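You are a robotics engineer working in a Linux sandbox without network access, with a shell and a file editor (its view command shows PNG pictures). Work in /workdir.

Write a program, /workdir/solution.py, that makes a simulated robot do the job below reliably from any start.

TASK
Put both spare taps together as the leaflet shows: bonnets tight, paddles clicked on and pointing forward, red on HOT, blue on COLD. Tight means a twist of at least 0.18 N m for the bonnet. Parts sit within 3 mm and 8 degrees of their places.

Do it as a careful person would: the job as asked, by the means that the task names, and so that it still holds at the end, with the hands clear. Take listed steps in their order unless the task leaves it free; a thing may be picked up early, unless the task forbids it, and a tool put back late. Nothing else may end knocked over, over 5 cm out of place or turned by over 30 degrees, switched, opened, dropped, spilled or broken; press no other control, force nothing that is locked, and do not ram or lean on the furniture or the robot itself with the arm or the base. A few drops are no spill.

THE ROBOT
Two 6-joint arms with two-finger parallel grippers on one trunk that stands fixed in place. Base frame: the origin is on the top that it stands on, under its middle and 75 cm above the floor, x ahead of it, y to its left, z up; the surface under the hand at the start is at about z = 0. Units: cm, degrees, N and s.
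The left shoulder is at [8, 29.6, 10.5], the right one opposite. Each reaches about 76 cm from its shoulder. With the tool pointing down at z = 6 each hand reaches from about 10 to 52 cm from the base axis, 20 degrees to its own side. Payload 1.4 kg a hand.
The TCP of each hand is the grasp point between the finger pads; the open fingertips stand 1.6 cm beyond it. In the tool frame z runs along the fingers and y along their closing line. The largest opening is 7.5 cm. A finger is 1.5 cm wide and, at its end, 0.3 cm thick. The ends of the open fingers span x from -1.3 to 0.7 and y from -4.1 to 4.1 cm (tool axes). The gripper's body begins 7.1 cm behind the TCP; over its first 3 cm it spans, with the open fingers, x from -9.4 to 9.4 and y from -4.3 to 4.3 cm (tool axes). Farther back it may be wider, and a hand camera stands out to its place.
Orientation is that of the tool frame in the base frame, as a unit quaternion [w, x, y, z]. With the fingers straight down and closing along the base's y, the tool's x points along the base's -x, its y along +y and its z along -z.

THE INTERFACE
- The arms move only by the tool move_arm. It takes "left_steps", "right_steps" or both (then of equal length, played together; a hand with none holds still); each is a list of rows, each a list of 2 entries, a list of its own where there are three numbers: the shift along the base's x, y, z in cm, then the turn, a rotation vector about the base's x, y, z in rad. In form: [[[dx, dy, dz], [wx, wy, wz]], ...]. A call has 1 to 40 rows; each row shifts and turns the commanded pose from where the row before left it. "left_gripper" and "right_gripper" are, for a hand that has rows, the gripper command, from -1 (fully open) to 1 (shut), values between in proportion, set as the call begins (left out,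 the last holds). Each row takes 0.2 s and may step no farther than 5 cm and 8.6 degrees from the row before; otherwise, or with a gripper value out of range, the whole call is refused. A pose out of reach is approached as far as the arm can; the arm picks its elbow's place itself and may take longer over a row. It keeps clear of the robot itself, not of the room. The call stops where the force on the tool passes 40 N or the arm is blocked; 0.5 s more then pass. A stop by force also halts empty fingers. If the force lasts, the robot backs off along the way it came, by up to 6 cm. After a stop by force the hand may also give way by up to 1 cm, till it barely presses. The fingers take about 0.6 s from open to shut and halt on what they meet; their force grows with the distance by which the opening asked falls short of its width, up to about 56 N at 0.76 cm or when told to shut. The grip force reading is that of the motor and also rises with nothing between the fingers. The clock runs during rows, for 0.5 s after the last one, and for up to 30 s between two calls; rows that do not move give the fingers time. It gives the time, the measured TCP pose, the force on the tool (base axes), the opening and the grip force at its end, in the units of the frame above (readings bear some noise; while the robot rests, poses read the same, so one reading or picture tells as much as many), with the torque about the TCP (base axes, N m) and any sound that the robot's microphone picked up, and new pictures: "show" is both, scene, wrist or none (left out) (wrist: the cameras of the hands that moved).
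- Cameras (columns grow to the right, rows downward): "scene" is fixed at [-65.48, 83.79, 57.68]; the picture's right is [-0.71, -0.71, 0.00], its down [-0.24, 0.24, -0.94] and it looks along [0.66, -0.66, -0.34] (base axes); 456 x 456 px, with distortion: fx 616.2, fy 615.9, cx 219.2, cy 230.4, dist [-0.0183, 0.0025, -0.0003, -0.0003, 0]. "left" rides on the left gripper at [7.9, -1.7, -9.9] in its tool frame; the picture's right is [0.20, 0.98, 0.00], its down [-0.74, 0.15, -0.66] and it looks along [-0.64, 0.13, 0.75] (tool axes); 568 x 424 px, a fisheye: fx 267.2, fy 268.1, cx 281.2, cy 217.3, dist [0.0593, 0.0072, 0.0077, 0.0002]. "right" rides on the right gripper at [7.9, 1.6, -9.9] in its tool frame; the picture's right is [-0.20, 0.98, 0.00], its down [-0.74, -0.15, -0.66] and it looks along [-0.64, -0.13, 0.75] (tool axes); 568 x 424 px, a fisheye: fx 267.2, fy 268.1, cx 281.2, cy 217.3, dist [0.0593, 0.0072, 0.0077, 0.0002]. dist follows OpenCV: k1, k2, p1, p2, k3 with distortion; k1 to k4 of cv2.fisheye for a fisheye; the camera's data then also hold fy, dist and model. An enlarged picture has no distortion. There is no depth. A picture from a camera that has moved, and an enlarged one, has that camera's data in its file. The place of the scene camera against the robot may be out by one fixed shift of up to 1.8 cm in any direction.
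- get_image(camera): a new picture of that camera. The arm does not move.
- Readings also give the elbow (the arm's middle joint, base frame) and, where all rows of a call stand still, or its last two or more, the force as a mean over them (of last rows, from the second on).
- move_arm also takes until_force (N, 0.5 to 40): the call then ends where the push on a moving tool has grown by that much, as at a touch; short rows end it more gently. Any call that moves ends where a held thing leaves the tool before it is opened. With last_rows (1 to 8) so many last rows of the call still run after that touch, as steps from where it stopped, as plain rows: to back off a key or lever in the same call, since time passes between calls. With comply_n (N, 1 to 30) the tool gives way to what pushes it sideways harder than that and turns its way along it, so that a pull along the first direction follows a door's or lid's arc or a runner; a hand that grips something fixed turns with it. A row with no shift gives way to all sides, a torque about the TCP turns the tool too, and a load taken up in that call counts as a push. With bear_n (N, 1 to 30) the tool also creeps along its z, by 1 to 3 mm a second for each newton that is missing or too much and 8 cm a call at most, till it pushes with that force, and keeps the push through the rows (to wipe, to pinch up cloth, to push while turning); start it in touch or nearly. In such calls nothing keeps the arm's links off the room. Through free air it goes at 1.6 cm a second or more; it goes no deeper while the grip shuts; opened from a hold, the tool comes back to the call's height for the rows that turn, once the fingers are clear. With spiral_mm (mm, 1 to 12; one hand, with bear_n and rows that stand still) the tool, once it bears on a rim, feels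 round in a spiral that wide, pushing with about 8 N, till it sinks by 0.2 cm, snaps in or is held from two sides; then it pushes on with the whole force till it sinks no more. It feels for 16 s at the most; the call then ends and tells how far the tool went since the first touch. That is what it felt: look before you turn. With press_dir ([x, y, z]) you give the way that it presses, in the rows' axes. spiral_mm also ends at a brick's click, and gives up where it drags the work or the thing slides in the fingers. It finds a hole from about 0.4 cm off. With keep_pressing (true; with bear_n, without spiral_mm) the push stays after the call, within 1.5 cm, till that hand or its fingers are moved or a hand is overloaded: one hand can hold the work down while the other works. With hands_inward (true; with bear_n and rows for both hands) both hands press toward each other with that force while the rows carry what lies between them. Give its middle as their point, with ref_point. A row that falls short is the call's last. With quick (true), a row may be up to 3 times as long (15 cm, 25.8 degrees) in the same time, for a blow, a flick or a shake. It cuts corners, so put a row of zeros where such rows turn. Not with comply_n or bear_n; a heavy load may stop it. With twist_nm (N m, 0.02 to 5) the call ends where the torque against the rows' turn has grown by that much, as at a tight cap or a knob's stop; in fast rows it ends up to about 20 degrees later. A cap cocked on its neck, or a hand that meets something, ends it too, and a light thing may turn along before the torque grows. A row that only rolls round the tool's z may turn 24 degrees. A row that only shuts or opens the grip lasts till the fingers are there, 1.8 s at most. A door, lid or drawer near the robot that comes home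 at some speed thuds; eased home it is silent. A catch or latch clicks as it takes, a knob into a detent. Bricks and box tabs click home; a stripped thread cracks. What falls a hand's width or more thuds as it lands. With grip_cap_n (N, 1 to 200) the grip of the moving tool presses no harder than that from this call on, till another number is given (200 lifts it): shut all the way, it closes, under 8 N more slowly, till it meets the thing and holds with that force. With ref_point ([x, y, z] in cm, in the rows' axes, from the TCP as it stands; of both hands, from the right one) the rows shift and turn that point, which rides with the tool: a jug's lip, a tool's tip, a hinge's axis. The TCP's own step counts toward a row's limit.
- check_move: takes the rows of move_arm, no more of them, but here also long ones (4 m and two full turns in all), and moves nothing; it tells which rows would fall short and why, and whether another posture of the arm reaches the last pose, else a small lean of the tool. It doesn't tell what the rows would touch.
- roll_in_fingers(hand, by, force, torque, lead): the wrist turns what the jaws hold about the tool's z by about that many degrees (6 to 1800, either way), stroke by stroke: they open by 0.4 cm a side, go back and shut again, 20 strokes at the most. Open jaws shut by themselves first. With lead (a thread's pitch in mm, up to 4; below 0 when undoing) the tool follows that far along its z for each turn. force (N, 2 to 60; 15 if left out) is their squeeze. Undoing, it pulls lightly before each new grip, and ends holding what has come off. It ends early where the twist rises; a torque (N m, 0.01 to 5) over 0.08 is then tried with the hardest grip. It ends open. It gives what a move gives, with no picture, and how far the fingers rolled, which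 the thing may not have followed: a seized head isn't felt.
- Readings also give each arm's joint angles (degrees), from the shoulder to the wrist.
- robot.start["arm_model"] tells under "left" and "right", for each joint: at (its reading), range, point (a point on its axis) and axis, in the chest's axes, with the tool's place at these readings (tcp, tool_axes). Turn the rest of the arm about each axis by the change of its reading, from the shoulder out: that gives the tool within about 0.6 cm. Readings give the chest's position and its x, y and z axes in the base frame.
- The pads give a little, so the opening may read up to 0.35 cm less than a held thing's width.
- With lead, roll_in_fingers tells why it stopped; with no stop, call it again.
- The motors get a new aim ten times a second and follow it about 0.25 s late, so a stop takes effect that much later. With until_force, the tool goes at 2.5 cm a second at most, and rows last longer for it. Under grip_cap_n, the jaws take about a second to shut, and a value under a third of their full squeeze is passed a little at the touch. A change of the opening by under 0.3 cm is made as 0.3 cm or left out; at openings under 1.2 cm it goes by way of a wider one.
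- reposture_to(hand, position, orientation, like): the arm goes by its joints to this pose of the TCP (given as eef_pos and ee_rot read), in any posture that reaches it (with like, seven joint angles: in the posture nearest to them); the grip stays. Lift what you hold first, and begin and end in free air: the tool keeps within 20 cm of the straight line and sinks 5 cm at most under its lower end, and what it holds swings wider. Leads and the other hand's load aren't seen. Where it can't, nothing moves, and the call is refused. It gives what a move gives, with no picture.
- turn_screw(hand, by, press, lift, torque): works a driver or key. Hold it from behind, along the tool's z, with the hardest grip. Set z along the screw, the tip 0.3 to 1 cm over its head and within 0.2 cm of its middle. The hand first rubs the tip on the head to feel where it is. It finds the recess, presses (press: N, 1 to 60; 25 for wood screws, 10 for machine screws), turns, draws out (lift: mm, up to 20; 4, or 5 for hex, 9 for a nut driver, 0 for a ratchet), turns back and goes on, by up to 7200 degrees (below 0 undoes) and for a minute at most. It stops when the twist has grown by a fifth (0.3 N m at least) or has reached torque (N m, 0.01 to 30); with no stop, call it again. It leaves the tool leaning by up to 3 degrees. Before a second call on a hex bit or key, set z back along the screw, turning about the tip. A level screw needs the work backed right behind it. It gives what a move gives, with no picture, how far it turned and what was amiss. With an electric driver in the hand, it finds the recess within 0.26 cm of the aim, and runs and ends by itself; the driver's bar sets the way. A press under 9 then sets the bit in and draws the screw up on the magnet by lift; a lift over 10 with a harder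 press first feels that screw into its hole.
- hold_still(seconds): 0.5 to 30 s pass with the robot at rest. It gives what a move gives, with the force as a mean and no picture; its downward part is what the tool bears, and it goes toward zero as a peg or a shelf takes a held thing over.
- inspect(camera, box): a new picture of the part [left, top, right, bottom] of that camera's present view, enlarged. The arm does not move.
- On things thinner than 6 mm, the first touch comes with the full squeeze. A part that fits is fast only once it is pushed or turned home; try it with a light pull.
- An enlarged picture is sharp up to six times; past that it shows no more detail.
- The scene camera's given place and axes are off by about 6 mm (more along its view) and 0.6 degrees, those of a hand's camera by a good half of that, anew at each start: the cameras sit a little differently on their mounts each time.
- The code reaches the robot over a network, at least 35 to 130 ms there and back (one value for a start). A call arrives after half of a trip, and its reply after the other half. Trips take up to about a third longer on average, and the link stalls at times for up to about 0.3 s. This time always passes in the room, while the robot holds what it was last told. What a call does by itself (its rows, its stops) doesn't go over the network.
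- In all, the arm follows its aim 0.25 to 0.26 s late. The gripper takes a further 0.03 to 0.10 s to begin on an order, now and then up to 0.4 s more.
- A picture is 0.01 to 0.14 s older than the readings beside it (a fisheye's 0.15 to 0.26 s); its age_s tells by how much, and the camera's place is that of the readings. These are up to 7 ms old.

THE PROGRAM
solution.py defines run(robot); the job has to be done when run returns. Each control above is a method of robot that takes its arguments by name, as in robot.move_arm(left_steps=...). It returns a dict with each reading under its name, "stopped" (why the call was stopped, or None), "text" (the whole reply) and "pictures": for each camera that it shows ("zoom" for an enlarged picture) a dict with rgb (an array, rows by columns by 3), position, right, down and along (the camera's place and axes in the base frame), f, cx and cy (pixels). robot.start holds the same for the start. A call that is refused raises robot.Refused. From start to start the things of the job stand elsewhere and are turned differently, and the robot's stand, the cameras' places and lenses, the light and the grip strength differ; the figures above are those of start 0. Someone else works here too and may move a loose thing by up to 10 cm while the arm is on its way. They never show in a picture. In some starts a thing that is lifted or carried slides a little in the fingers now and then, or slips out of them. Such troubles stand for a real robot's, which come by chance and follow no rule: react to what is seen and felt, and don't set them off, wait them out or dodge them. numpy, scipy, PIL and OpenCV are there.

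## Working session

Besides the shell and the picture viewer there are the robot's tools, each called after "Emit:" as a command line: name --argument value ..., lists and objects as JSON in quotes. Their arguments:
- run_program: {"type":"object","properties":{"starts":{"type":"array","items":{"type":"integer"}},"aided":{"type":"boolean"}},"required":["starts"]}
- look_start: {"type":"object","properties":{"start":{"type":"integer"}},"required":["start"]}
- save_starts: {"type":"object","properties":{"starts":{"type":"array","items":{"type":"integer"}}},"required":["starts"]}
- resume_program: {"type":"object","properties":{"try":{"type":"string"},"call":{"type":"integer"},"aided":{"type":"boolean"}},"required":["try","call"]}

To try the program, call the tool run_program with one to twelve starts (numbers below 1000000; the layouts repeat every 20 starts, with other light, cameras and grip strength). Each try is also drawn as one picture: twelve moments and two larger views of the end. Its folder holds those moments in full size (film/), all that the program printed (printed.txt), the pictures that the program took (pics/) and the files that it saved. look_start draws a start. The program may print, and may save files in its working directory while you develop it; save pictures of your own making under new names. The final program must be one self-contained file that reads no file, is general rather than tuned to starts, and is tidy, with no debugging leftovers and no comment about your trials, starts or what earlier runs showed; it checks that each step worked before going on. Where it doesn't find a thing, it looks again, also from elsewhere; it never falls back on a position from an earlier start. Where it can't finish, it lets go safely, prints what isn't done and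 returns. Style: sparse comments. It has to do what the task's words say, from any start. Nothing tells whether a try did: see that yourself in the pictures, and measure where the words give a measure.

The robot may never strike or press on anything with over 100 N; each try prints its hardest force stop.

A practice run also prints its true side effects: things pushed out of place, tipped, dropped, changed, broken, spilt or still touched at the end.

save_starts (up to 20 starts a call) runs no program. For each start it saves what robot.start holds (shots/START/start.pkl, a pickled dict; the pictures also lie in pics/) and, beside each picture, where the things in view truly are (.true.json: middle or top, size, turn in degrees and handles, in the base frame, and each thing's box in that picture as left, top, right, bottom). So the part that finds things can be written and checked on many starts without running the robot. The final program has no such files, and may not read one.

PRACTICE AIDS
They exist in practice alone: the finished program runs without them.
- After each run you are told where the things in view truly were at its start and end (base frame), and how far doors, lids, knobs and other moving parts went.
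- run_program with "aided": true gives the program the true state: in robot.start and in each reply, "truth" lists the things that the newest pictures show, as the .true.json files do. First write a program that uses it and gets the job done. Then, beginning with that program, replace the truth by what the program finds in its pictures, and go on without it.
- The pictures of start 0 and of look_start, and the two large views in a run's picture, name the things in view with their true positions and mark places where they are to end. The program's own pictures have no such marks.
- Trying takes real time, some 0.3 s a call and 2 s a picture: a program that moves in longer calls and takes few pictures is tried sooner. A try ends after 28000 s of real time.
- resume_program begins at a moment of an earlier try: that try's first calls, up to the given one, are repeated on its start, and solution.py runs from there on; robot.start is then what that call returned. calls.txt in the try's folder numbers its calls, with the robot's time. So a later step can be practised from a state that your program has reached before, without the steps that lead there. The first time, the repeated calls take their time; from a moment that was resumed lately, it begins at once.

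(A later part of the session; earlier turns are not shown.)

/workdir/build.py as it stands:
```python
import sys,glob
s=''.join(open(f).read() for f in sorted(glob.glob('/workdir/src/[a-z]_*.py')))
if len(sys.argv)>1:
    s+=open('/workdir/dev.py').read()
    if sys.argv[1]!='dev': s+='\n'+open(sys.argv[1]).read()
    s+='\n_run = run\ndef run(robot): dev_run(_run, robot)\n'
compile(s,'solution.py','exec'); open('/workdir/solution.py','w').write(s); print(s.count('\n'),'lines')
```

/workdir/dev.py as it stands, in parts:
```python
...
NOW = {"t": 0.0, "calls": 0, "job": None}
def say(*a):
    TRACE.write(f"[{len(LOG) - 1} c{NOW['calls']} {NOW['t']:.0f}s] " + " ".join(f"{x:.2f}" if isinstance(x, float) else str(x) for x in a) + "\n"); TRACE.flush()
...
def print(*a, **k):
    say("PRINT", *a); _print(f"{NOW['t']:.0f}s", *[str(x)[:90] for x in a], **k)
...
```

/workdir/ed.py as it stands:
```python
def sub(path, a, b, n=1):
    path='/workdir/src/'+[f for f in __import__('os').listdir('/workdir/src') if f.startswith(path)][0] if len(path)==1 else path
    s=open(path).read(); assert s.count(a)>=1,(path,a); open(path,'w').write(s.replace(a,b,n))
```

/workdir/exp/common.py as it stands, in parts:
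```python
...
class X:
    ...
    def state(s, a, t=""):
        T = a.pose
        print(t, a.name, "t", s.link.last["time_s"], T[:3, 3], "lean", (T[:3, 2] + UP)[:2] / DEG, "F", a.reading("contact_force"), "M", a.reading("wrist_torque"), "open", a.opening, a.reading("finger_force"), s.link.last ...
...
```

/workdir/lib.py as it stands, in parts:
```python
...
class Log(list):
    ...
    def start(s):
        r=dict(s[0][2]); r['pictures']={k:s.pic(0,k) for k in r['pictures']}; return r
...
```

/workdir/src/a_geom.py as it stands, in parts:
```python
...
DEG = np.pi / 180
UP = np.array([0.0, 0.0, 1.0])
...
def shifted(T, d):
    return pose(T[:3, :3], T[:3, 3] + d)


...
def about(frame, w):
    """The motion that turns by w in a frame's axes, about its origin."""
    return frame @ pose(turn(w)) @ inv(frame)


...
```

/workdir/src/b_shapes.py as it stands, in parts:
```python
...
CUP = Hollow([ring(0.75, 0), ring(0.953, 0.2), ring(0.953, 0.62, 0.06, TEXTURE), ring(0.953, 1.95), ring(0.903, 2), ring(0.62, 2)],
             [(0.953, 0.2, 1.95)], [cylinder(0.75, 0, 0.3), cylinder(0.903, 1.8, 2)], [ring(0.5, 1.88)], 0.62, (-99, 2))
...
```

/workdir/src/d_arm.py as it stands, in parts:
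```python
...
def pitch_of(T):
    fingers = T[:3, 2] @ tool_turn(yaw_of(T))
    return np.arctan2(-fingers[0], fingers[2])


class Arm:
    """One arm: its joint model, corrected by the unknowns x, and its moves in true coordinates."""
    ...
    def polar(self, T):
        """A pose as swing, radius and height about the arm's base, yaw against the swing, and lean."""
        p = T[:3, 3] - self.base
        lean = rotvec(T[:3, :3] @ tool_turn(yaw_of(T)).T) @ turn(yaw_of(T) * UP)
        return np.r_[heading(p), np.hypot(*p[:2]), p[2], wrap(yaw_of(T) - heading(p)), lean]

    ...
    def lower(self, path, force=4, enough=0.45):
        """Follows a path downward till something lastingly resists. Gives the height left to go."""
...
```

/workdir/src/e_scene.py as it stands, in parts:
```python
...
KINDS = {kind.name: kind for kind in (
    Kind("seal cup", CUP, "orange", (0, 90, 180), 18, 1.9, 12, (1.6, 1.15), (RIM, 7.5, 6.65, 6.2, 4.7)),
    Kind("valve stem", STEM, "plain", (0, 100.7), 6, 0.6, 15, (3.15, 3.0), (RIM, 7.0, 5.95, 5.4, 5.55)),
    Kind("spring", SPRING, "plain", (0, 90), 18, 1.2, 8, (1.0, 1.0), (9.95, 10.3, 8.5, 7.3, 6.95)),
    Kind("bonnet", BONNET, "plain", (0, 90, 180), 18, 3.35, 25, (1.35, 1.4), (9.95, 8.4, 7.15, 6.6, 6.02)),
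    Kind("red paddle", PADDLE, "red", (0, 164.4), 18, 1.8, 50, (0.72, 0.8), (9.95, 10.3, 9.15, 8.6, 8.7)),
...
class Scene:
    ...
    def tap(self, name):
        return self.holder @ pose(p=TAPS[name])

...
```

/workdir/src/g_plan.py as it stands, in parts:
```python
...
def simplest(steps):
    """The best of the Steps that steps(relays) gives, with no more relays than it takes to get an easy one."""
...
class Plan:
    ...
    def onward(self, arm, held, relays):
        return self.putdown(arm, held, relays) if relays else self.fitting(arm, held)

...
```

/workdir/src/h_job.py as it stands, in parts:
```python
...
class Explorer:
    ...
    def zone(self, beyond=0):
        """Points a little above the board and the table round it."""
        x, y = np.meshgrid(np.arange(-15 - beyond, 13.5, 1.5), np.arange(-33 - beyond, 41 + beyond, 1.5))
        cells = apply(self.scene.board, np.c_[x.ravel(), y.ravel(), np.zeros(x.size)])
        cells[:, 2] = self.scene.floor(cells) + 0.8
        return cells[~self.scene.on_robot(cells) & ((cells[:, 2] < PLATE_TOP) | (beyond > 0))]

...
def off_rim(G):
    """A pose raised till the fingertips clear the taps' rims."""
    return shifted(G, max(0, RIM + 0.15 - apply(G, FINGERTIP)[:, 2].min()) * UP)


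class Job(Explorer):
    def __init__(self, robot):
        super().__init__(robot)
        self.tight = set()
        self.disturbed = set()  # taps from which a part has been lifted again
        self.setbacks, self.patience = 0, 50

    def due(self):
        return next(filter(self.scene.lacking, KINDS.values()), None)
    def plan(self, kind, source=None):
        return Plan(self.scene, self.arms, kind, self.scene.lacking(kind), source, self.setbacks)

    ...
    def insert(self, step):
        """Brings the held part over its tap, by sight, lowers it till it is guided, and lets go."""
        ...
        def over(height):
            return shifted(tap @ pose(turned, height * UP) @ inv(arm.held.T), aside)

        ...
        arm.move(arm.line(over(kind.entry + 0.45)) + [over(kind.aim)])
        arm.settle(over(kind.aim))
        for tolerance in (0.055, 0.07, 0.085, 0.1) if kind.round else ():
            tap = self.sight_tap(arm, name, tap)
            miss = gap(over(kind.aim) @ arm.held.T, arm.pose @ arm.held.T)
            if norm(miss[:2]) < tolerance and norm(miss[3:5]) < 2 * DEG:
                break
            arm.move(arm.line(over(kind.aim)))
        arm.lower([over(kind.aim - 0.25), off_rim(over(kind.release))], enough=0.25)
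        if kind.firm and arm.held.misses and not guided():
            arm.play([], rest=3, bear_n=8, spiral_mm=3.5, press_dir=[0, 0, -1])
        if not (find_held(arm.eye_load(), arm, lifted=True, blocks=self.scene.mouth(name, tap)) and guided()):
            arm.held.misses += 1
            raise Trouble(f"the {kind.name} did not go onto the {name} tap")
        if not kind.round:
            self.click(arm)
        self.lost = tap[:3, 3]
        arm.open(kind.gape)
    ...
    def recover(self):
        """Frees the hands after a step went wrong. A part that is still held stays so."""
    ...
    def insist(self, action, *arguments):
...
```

```bash
cd /workdir && grep -v "map\|sight\|board " runs/038_start420/trace.txt | cut -c1-175 | sed -n 3,130p
```

```text
[46 c46 70s] ==== insist fit ['seal cup']
[46 c46 70s]  choose left cost 0.2 G [18.07 -0.97  3.23] yaw -69 pitch -0  seal cup [18.07 -0.97  1.48] lean 0 yaw 0 sc 0.65
[51 c51 88s]   relocate 51 seal cup [18.08 -0.99  1.45] lean 0 yaw -0 sc 0.73 [ 0.08 -0.18 -0.34]
[51 c51 88s]   relocate 51 spring [17.89  2.76  1.2 ] lean 0 yaw 0 sc 0.44 [ 1.31 -1.35 -0.13]
[52 c52 88s]   relocate 52 seal cup [18.09 -1.    1.48] lean 0 yaw 0 sc 0.76 [ 0.12 -0.13  0.31]
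[52 c52 88s]  choose left cost 0.2 G [18.09 -1.    3.23] yaw -69 pitch -0  seal cup [18.09 -1.    1.48] lean 0 yaw 0 sc 0.73
[54 c54 91s]   relocate 54 seal cup [18.03 -0.99  1.47] lean 0 yaw 0 sc 0.78 [-0.6   0.08 -0.04]
[55 c55 93s]   lower left 0.01 z 3.23 F [0.7, 0.1, 0.4]
[57 c57 97s]   close 1.39 11.60 F [0.2, -0.3, -0.6]
[58 c58 97s]   held 58 True 0.69 open 1.39 mid [ 0.06 -0.01  1.5 ] moved [ 0.08 -0.09 -0.83] [0.19 0.2  0.23]
[59 c59 99s]  insert left cost 0.7 G [28.23  6.57  8.7 ] yaw -46 pitch 0 HOT
[62 c62 102s]   held 62 True 0.68 open 1.45 mid [ 0.07 -0.03  1.68] moved [ 0.11 -0.2   1.76] [ 1.36 -0.05  0.02]
[62 c62 102s]   tap 62 HOT moved [ 0.07  0.74 -0.93] part [-0.53 -0.19 87.63] lean [0.79 1.09]
[65 c65 106s]   held 65 True 0.71 open 1.45 mid [ 0.07 -0.03  1.68] moved [-0.01  0.01  0.04] [0.08 0.2  0.28]
[65 c65 106s]   tap 65 HOT moved [-0.14 -1.24 -0.91] part [-0.43  1.04 75.07] lean [ 0.27 -0.19]
[67 c67 107s]   held 67 True 0.71 open 1.45 mid [ 0.06 -0.03  1.68] moved [-0.01  0.    0.02] [ 0.01 -0.03  0.04]
[67 c67 107s]   tap 67 HOT moved [ 0.04 -0.35 -0.38] part [-1.08  1.23 74.46] lean [-0.08 -0.01]
[69 c69 109s]   held 69 True 0.71 open 1.45 mid [ 0.07 -0.03  1.68] moved [ 0.03 -0.   -0.04] [0.01 0.01 0.2 ]
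[69 c69 109s]   tap 69 HOT moved [-0.03  0.61 -0.79] part [-0.02 -0.56 75.86] lean [-0.22  0.18]
[71 c71 110s]   held 71 True 0.70 open 1.45 mid [ 0.07 -0.03  1.66] moved [ 0.06  0.01 -0.16] [-0.01 -0.02  0.1 ]
[71 c71 110s]   tap 71 HOT moved [ 0.47  0.69 -0.44] part [ 0.41 -1.02 75.95] lean [ 0.03 -0.06]
[73 c73 113s]   stop/heard: stopped in row 2 (left hand): the force on the tool changed by as much None
[74 c74 114s]   stop/heard: stopped in row 1 (left hand): the force on the tool changed by as much None
[74 c74 114s]   lower left 0.52 z 9.35 F [-1.2, 0.6, -0.4]
[75 c75 114s]   held 75 True 0.75 open 1.45 mid [ 0.27 -0.03  1.48] moved [ 1.94 -0.04 -1.85] [-1.47 24.69  0.36]
[75 c75 114s] PRINT the seal cup did not go onto the HOT tap; trying again
[75 c75 114s]  recover
[77 c77 119s]  put_down left cost 2.1 G [26.12 18.82  2.95] yaw -29 pitch 25 
[81 c81 122s]   held 81 True 0.72 open 1.45 mid [ 0.27 -0.03  1.47] moved [ 0.01  0.05 -0.09] [-0.26 -0.18 -0.51]
[82 c82 126s]   stop/heard: stopped in row 3 (left hand): the force on the tool changed by as much None
[82 c82 126s]   lower left 0.25 z 3.04 F [-2.3, 0.9, 3.0]
[84 c84 130s]  choose left cost 0.5 G [26.44 18.61  3.25] yaw -44 pitch -0  seal cup [26.44 18.61  1.5 ] lean 0 yaw -30 sc 1.00
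[87 c87 133s]   relocate 87 seal cup [26.4  18.63  1.47] lean 0 yaw -30 sc 0.81 [-0.44  0.27 -0.26]
[88 c88 133s]   relocate 88 seal cup [26.39 18.64  1.49] lean 0 yaw 0 sc 0.83 [0.   0.04 0.04]
[88 c88 133s]  choose left cost 0.6 G [26.39 18.64  3.24] yaw -44 pitch -0  seal cup [26.39 18.64  1.49] lean 0 yaw 0 sc 0.81
[90 c90 136s]   relocate 90 seal cup [26.47 18.62  1.51] lean 0 yaw -0 sc 0.84 [ 0.74 -0.22  0.24]
[91 c91 137s]   lower left -0.09 z 3.17 F [0.0, -1.2, 0.5]
[92 c92 140s]   close 1.45 9.10 F [0.0, -0.3, 0.0]
[93 c93 140s]   held 93 True 0.76 open 1.45 mid [0.02 0.   1.51] moved [ 0.27  0.01 -0.84] [-1.23 -0.92 -0.05]
[94 c94 142s]  insert left cost 1.0 G [28.24  6.61  8.71] yaw -32 pitch -1 HOT
[97 c97 145s]   held 97 True 0.68 open 1.45 mid [0.01 0.   1.51] moved [-0.09  0.02  0.02] [ 0.12 -0.18 -0.27]
[97 c97 145s]   tap 97 HOT moved [ 0.5   0.26 -0.07] part [ 1.15 -2.65 91.25] lean [-0.81  0.23]
[101 c101 150s]   held 101 True 0.72 open 1.45 mid [0.03 0.   1.5 ] moved [ 0.14 -0.01 -0.13] [ 0.05  0.22 -0.14]
[101 c101 150s]   tap 101 HOT moved [ 0.73  0.37 -0.12] part [-1.16 -0.48 74.99] lean [ 0.51 -0.18]
[103 c103 152s]   held 103 True 0.71 open 1.45 mid [ 0.02 -0.    1.51] moved [-0.02 -0.03  0.06] [0.   0.02 0.03]
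[103 c103 152s]   tap 103 HOT moved [ 0.54  0.58 -0.09] part [-0.33 -0.82 73.29] lean [0.29 0.13]
[105 c105 153s]   held 105 True 0.70 open 1.45 mid [ 0.02 -0.    1.52] moved [-0.05 -0.01  0.09] [ 0.11 -0.03 -0.07]
[105 c105 153s]   tap 105 HOT moved [-0.28 -0.26  0.05] part [ 0.07 -0.06 74.8 ] lean [-0.08  0.12]
[106 c106 155s]   stop/heard: stopped in row 2 (left hand): the force on the tool changed by as much None
[107 c107 156s]   stop/heard: stopped in row 1 (left hand): the force on the tool changed by as much None
[107 c107 156s]   lower left 0.46 z 9.29 F [-1.3, 0.9, 0.1]
[108 c108 156s]   held 108 True 0.71 open 1.39 mid [ 0.09 -0.01  1.43] moved [ 0.68 -0.1  -0.84] [0.47 5.01 0.62]
[108 c108 156s] PRINT the seal cup did not go onto the HOT tap; trying again
[108 c108 156s]  recover
[110 c110 160s]  insert left cost 1.4 G [28.2   6.63  8.64] yaw -47 pitch 4 HOT
[113 c113 162s]   held 113 True 0.71 open 1.39 mid [ 0.05 -0.01  1.48] moved [-0.38  0.03  0.47] [ 0.13 -0.38 -0.22]
[113 c113 162s]   tap 113 HOT moved [ 0.54  0.26 -0.11] part [-2.24  0.29 90.21] lean [ 0.27 -0.3 ]
[117 c117 166s]   held 117 True 0.71 open 1.39 mid [ 0.05 -0.01  1.47] moved [ 0.04  0.02 -0.1 ] [0.07 0.03 0.13]
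[117 c117 166s]   tap 117 HOT moved [ 0.28  0.36 -0.34] part [-0.89  0.14 74.52] lean [-0.14  0.03]
[119 c119 167s]   held 119 True 0.73 open 1.39 mid [ 0.05 -0.01  1.48] moved [-0.03 -0.03  0.12] [0.04 0.08 0.05]
[119 c119 167s]   tap 119 HOT moved [ 0.04  0.1  -0.34] part [-1.14  0.39 74.82] lean [-0.06 -0.01]
[120 c120 169s]   stop/heard: stopped in row 2 (left hand): the force on the tool changed by as much None
[121 c121 170s]   stop/heard: stopped in row 1 (left hand): the force on the tool changed by as much None
[121 c121 170s]   lower left 0.42 z 9.28 F [-0.2, 0.3, 1.2]
[122 c122 170s]   held 122 True 0.73 open 1.39 mid [ 0.09 -0.01  1.44] moved [ 0.38 -0.04 -0.39] [0.01 1.17 0.47]
[122 c122 170s] PRINT the seal cup did not go onto the HOT tap; trying again
[122 c122 170s]  recover
[124 c124 174s]  insert left cost 1.8 G [28.18  6.64  8.64] yaw -46 pitch 5 HOT
[127 c127 175s]   held 127 True 0.69 open 1.39 mid [ 0.07 -0.01  1.46] moved [-0.22  0.02  0.15] [ 0.1  -0.34 -0.31]
[127 c127 175s]   tap 127 HOT moved [0.55 0.33 0.07] part [-1.97  0.34 90.8 ] lean [ 0.58 -0.09]
[131 c131 179s]   held 131 True 0.69 open 1.39 mid [ 0.07 -0.01  1.46] moved [ 0.01 -0.01 -0.02] [ 0.15 -0.01 -0.25]
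[131 c131 179s]   tap 131 HOT moved [-0.8  -0.5  -0.29] part [ 1.03 -0.42 75.75] lean [0.07 0.32]
[133 c133 180s]   held 133 True 0.72 open 1.39 mid [ 0.07 -0.01  1.46] moved [-0.01  0.02  0.02] [ 0.    0.03 -0.17]
[133 c133 180s]   tap 133 HOT moved [-0.32 -0.39 -0.25] part [ 0.5  -0.76 74.83] lean [ 0.21 -0.26]
[134 c134 182s]   lower left -0.04 z 8.83 F [0.1, -0.7, 0.9]
[135 c135 182s]   held 135 True 0.63 open 1.39 mid [ 0.12 -0.02  1.41] moved [ 0.53 -0.11 -0.51] [-0.15  0.63  0.07]
[138 c138 186s]   tap 138 HOT moved [-0.25 -0.18  0.04] part None lean None
[138 c138 186s]   on_tap 138 (array([ 0.1 , -0.05,  4.71]), 0.7, 'lean', 2, 'yaw', -0.0)
[138 c138 186s] ==== insist fit ['seal cup']
[138 c138 186s]  choose right cost 0.5 G [ 24.37 -17.59   3.23] yaw 34 pitch -0  seal cup [ 24.37 -17.59   1.48] lean 0 yaw -0 sc 0.89
[143 c143 196s]   relocate 143 seal cup [ 24.4  -17.59   1.47] lean 0 yaw 0 sc 0.80 [ 0.36  0.   -0.11]
[143 c143 196s]   relocate 143 red paddle [ 29.76 -22.41   1.37] lean 0 yaw -103 sc 0.82 [-0.47 -0.04  1.18]
[144 c144 196s]   relocate 144 seal cup [ 24.42 -17.58   1.49] lean 0 yaw 0 sc 0.81 [0.14 0.09 0.13]
[144 c144 196s]  choose right cost 0.5 G [ 24.42 -17.58   3.24] yaw 34 pitch -0  seal cup [ 24.42 -17.58   1.49] lean 0 yaw 0 sc 0.80
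[146 c146 202s]   relocate 146 seal cup [ 24.49 -17.65   1.45] lean 0 yaw -0 sc 0.83 [ 0.74 -0.69 -0.35]
[147 c147 203s]   lower left -0.02 z 3.18 F [-1.3, -0.8, 1.0]
[149 c149 208s]   close 1.42 9.90 F [-0.6, -0.5, 0.2]
[150 c150 208s]   held 150 True 0.76 open 1.42 mid [ 0.01 -0.01  1.49] moved [-0.06 -0.09 -1.74] [1.07 0.47 0.1 ]
[151 c151 210s]  insert right cost 1.3 G [28.18 -3.41  8.69] yaw 50 pitch 0 COLD
[154 c154 213s]   held 154 True 0.65 open 1.42 mid [ 0.01 -0.01  1.49] moved [-0.07 -0.01  0.09] [-0.07 -0.03  0.03]
[154 c154 213s]   tap 154 COLD moved [ 0.32  0.45 -0.23] part [-0.67  0.67 89.09] lean [-0.24  0.33]
[158 c158 217s]   held 158 True 0.66 open 1.42 mid [ 0.02 -0.    1.47] moved [ 0.11  0.05 -0.22] [-0.01 -0.06 -0.05]
[158 c158 217s]   tap 158 COLD moved [ 1.52 -0.64 -0.13] part [-1.07  0.53 75.76] lean [ 0.01 -0.09]
[160 c160 219s]   held 160 True 0.65 open 1.42 mid [ 0.02 -0.    1.47] moved [ 0.02  0.02 -0.03] [-0.13  0.01  0.06]
[160 c160 219s]   tap 160 COLD moved [-0.19  0.11 -0.14] part [ 0.83  0.04 75.49] lean [ 0.01 -0.2 ]
[162 c162 220s]   held 162 True 0.63 open 1.42 mid [ 0.02 -0.    1.47] moved [-0.   -0.02  0.05] [-0.    0.03 -0.02]
[162 c162 220s]   tap 162 COLD moved [-0.68  0.44 -0.02] part [ 0.12 -0.89 74.32] lean [ 0.28 -0.19]
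[163 c163 222s]   stop/heard: stopped in row 2 (right hand): the force on the tool changed by as muc None
[164 c164 223s]   stop/heard: stopped in row 1 (right hand): the force on the tool changed by as muc None
[164 c164 223s]   lower left 0.39 z 9.22 F [-0.4, -0.2, 0.3]
[165 c165 223s]   held 165 True 0.61 open 1.42 mid [0.12 0.01 1.38] moved [ 1.03  0.1  -0.97] [0.12 5.27 0.99]
[165 c165 223s] PRINT the seal cup did not go onto the COLD tap; trying again
[165 c165 223s]  recover
[167 c167 227s]  insert right cost 2.4 G [28.18 -3.42  8.58] yaw 66 pitch 6 COLD
[170 c170 230s]   held 170 True 0.58 open 1.42 mid [ 0.07 -0.    1.44] moved [-0.55 -0.08  0.64] [-0.   -0.36  0.  ]
[170 c170 230s]   tap 170 COLD moved [ 0.13  0.33 -0.05] part [-0.77 -3.98 88.99] lean [-0.21  0.52]
[174 c174 234s]   held 174 True 0.57 open 1.42 mid [ 0.06 -0.01  1.46] moved [-0.1  -0.03  0.17] [-0.12 -0.05  0.01]
[174 c174 234s]   tap 174 COLD moved [-0.06  0.3  -0.28] part [ 0.16 -0.07 75.25] lean [-0.1  -0.24]
[176 c176 235s]   held 176 True 0.57 open 1.42 mid [ 0.06 -0.    1.46] moved [-0.01  0.01 -0.05] [ 0.   -0.05  0.01]
[176 c176 235s]   tap 176 COLD moved [ 0.69 -1.01 -0.49] part [-0.77  0.02 75.69] lean [ 0.21 -0.19]
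[178 c178 236s]   held 178 True 0.56 open 1.42 mid [ 0.05 -0.01  1.46] moved [-0.03 -0.01  0.09] [-0.02  0.03 -0.06]
[178 c178 236s]   tap 178 COLD moved [-0.16  0.24 -0.45] part [-1.44 -0.79 74.84] lean [ 0.34 -0.1 ]
[180 c180 238s]   held 180 True 0.58 open 1.42 mid [ 0.05 -0.01  1.46] moved [ 0.01  0.   -0.01] [ 0.07 -0.04 -0.03]
[180 c180 238s]   tap 180 COLD moved [ 0.57 -0.39 -0.52] part [-1.1  -0.13 75.22] lean [ 0.27 -0.12]
[182 c182 241s]   stop/heard: stopped in row 2 (right hand): the force on the tool changed by as muc None
[183 c183 242s]   stop/heard: stopped in row 1 (right hand): the force on the tool changed by as muc None
[183 c183 242s]   lower left 0.38 z 9.26 F [-1.6, -0.7, -0.6]
[184 c184 242s]   held 184 True 0.63 open 1.42 mid [ 0.11 -0.01  1.39] moved [ 0.53  0.   -0.74] [ 0.18  4.68 -0.72]
[184 c184 242s] PRINT the seal cup did not go onto the COLD tap; trying again
[184 c184 242s]  recover
[186 c186 246s]  insert right cost 2.4 G [28.09 -3.51  8.59] yaw 50 pitch 10 COLD
[189 c189 248s]   held 189 True 0.62 open 1.42 mid [ 0.11 -0.01  1.39] moved [ 0.01 -0.02  0.03] [ 0.04 -0.01  0.27]
[189 c189 248s]   tap 189 COLD moved [ 0.18  0.32 -0.08] part [-1.49  0.96 88.4 ] lean [0.45 0.39]
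[191 c191 250s]   held 191 True 0.62 open 1.42 mid [ 0.11 -0.    1.38] moved [ 0.04  0.02 -0.11] [-0.13 -0.07  0.17]
[191 c191 250s]   tap 191 COLD moved [ 0.11 -0.12  0.05] part [-0.01  0.07 75.81] lean [ 0.03 -0.27]
[192 c192 252s]   lower left 0.21 z 9.13 F [0.9, -0.1, -0.6]
[193 c193 252s]   held 193 True 0.60 open 1.42 mid [0.17 0.   1.32] moved [ 0.52  0.08 -0.58] [ 0.15  0.38 -0.04]
[193 c193 252s] PRINT the seal cup did not go onto the COLD tap; trying again
```

```bash
cd /workdir && cat ov.py; cat exp/cup.py | head -60; cat t88.py
```

```text
from lib import *
import sys
# ov.py RUN NCOL WIDTH idx...   (idx with suffix r = raw)
L=Log(sys.argv[1]); ims=[]
for a in sys.argv[4:]:
    i=int(a.rstrip('r')); v=L.view(i)
    items=[] if a.endswith('r') else [(TAP if n=='tap' else KINDS[n].shape,T) for n,T in v.meta['drawn']]
    ims.append(tag(overlay(v,items),i))
mont(ims,'v/a.png',int(sys.argv[2]),int(sys.argv[3]))
class Done(Exception): pass
def run(robot):
    job = Job(robot); job.insist(job.calibrate); job.insist(job.survey, job.zone(), 8)
    K = KINDS["seal cup"]; Arm.grips = lambda self, kind: 0.5 < self.opening < kind.gape - 0.5
    real_open = Arm.open; state = {"in": False}
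    def opening(self, o):
        if state["in"]: raise Done()
        real_open(self, o)
    Arm.open = opening
    k0 = int(abs(robot.start["left_eef_pos"][0]) * 100) % 6; out = []
    for n in range(12):
        K.force, K.aim = (6, 10, 15)[(n + k0) % 3], (7.5, 7.25)[(n + k0) % 2]
        try:
            job.insist(job.take, K)
            arm = next(a for a in job.arms if a.held); plan = job.plan(K)
            step = simplest(lambda relays: [plan.onward(arm, arm.held, relays if relays < 3 else -1)])
            if step.tap:
                state["in"] = True; o = arm.opening
                try: job.insert(step)
                except Done: res = "ok"
                except Trouble as t: res = "miss" if "did not go" in str(t) else "other"
                state["in"] = False
                say("TRIAL", K.force, K.aim, res, o); out.append(res[0])
            job.lost = None; job.recover()
            if arm.held: job.insist(job.set_aside, arm)
        except Trouble as t:
            state["in"] = False; say("EXP", t); break
    print("".join(out))
from lib import *
import sys
L=Log(sys.argv[1])
for i in range(int(sys.argv[2]),int(sys.argv[3])+1):
    n,k,r=L[i]
    rows=[v for kk,v in k.items() if kk.endswith('_steps')]
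    print(i,n,{kk:v for kk,v in k.items() if not kk.endswith('_steps')}, len(rows[0]) if rows else '', np.round(np.sum([x[0] for x in rows[0]],0),1) if rows else '')
    t=r.get('text','')
    print('   ', ' | '.join(l for l in t.split('\n') if not any(l.startswith(p) for p in ('chest','left_wrist','right_wrist','left_elbow','right_elbow','left_ee','right_ee','left_fin','right_fin','time')) and (sys.argv[4] in l or not l.startswith(('left_','right_'))) and 'truth' not in l)[:700])
```

```bash
cd /workdir && python3 - <<'EOF'
from ed import sub
sub('h','''        arm.lower([over(kind.aim - 0.25), off_rim(over(kind.release))], enough=0.25)
''','''        arm.lower(descent(arm, tap, over(kind.aim - 0.25), off_rim(over(kind.release))), enough=0.25)
''')
sub('h','''class Job(Explorer):''','''def descent(arm, tap, top, bottom):
    """The way down onto a tap. A cup is twisted on it, so that its rubber does not catch on the rim."""
    if arm.held.kind.shape is not CUP:
        return [top, bottom]
    twist = np.copysign(60 * DEG, -arm.polar(top)[3])
    return [about(tap, t * twist * UP) @ shifted(top, t * (bottom - top)[:3, 3]) for t in np.linspace(0, 1, 9)]


class Job(Explorer):''')
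EOF
cat > exp/cup2.py <<'EOF'
class Done(Exception): pass
MODE = [0]
def descent(arm, tap, top, bottom):
    s = np.copysign(DEG, -arm.polar(top)[3]); d = (bottom - top)[:3, 3]
    if MODE[0] == 0: return [top, bottom]
    if MODE[0] == 1: return [about(tap, t * 60 * s * UP) @ shifted(top, t * d) for t in np.linspace(0, 1, 9)]
    a = [0, 8, 16, 24, 16, 8, 0, -8, -16, -24, -16, -8, 0, 8, 16, 24, 16, 8, 0]
    return [about(tap, w * s * UP) @ shifted(top, t * d) for w, t in zip(a, np.linspace(0, 1, len(a)))]
def run(robot):
    job = Job(robot); job.insist(job.calibrate)
    K = KINDS["seal cup"]; job.insist(job.survey, job.zone(), 8)
    real_open = Arm.open; state = {"in": False}
    def opening(self, o):
        if state["in"]: raise Done()
        real_open(self, o)
    Arm.open = opening
    k0 = int(abs(robot.start["left_eef_pos"][0]) * 100) % 3; out = ["", "", ""]; n = 0
    while NOW["calls"] < 270:
        try:
            if not any(a.held for a in job.arms): job.insist(job.take, K)
            arm = next(a for a in job.arms if a.held); plan = job.plan(K); arm.held.misses = 0
            step = simplest(lambda relays: [plan.onward(arm, arm.held, relays if relays < 3 else -1)])
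            if step.tap:
                MODE[0] = (n + k0 + n // 3) % 3; n += 1
                state["in"] = True; o = arm.opening
                try: job.insert(step)
                except Done: res = "ok"
                except Trouble as t: res = "miss" if "did not go" in str(t) else "xother"
                state["in"] = False
                say("TRIAL", MODE[0], res, o, float(pitch_of(step.G) / DEG)); out[MODE[0]] += res[0]
            job.lost = None; job.recover(); job.disturbed.clear()
            if arm.held and (n % 3 == 0 or not step.tap or res != "ok"): job.insist(job.set_aside, arm)
        except Trouble as t:
            state["in"] = False; say("EXP", t); break
    print(out)
EOF
python3 build.py exp/cup2.py
```

```text
2309 lines
```

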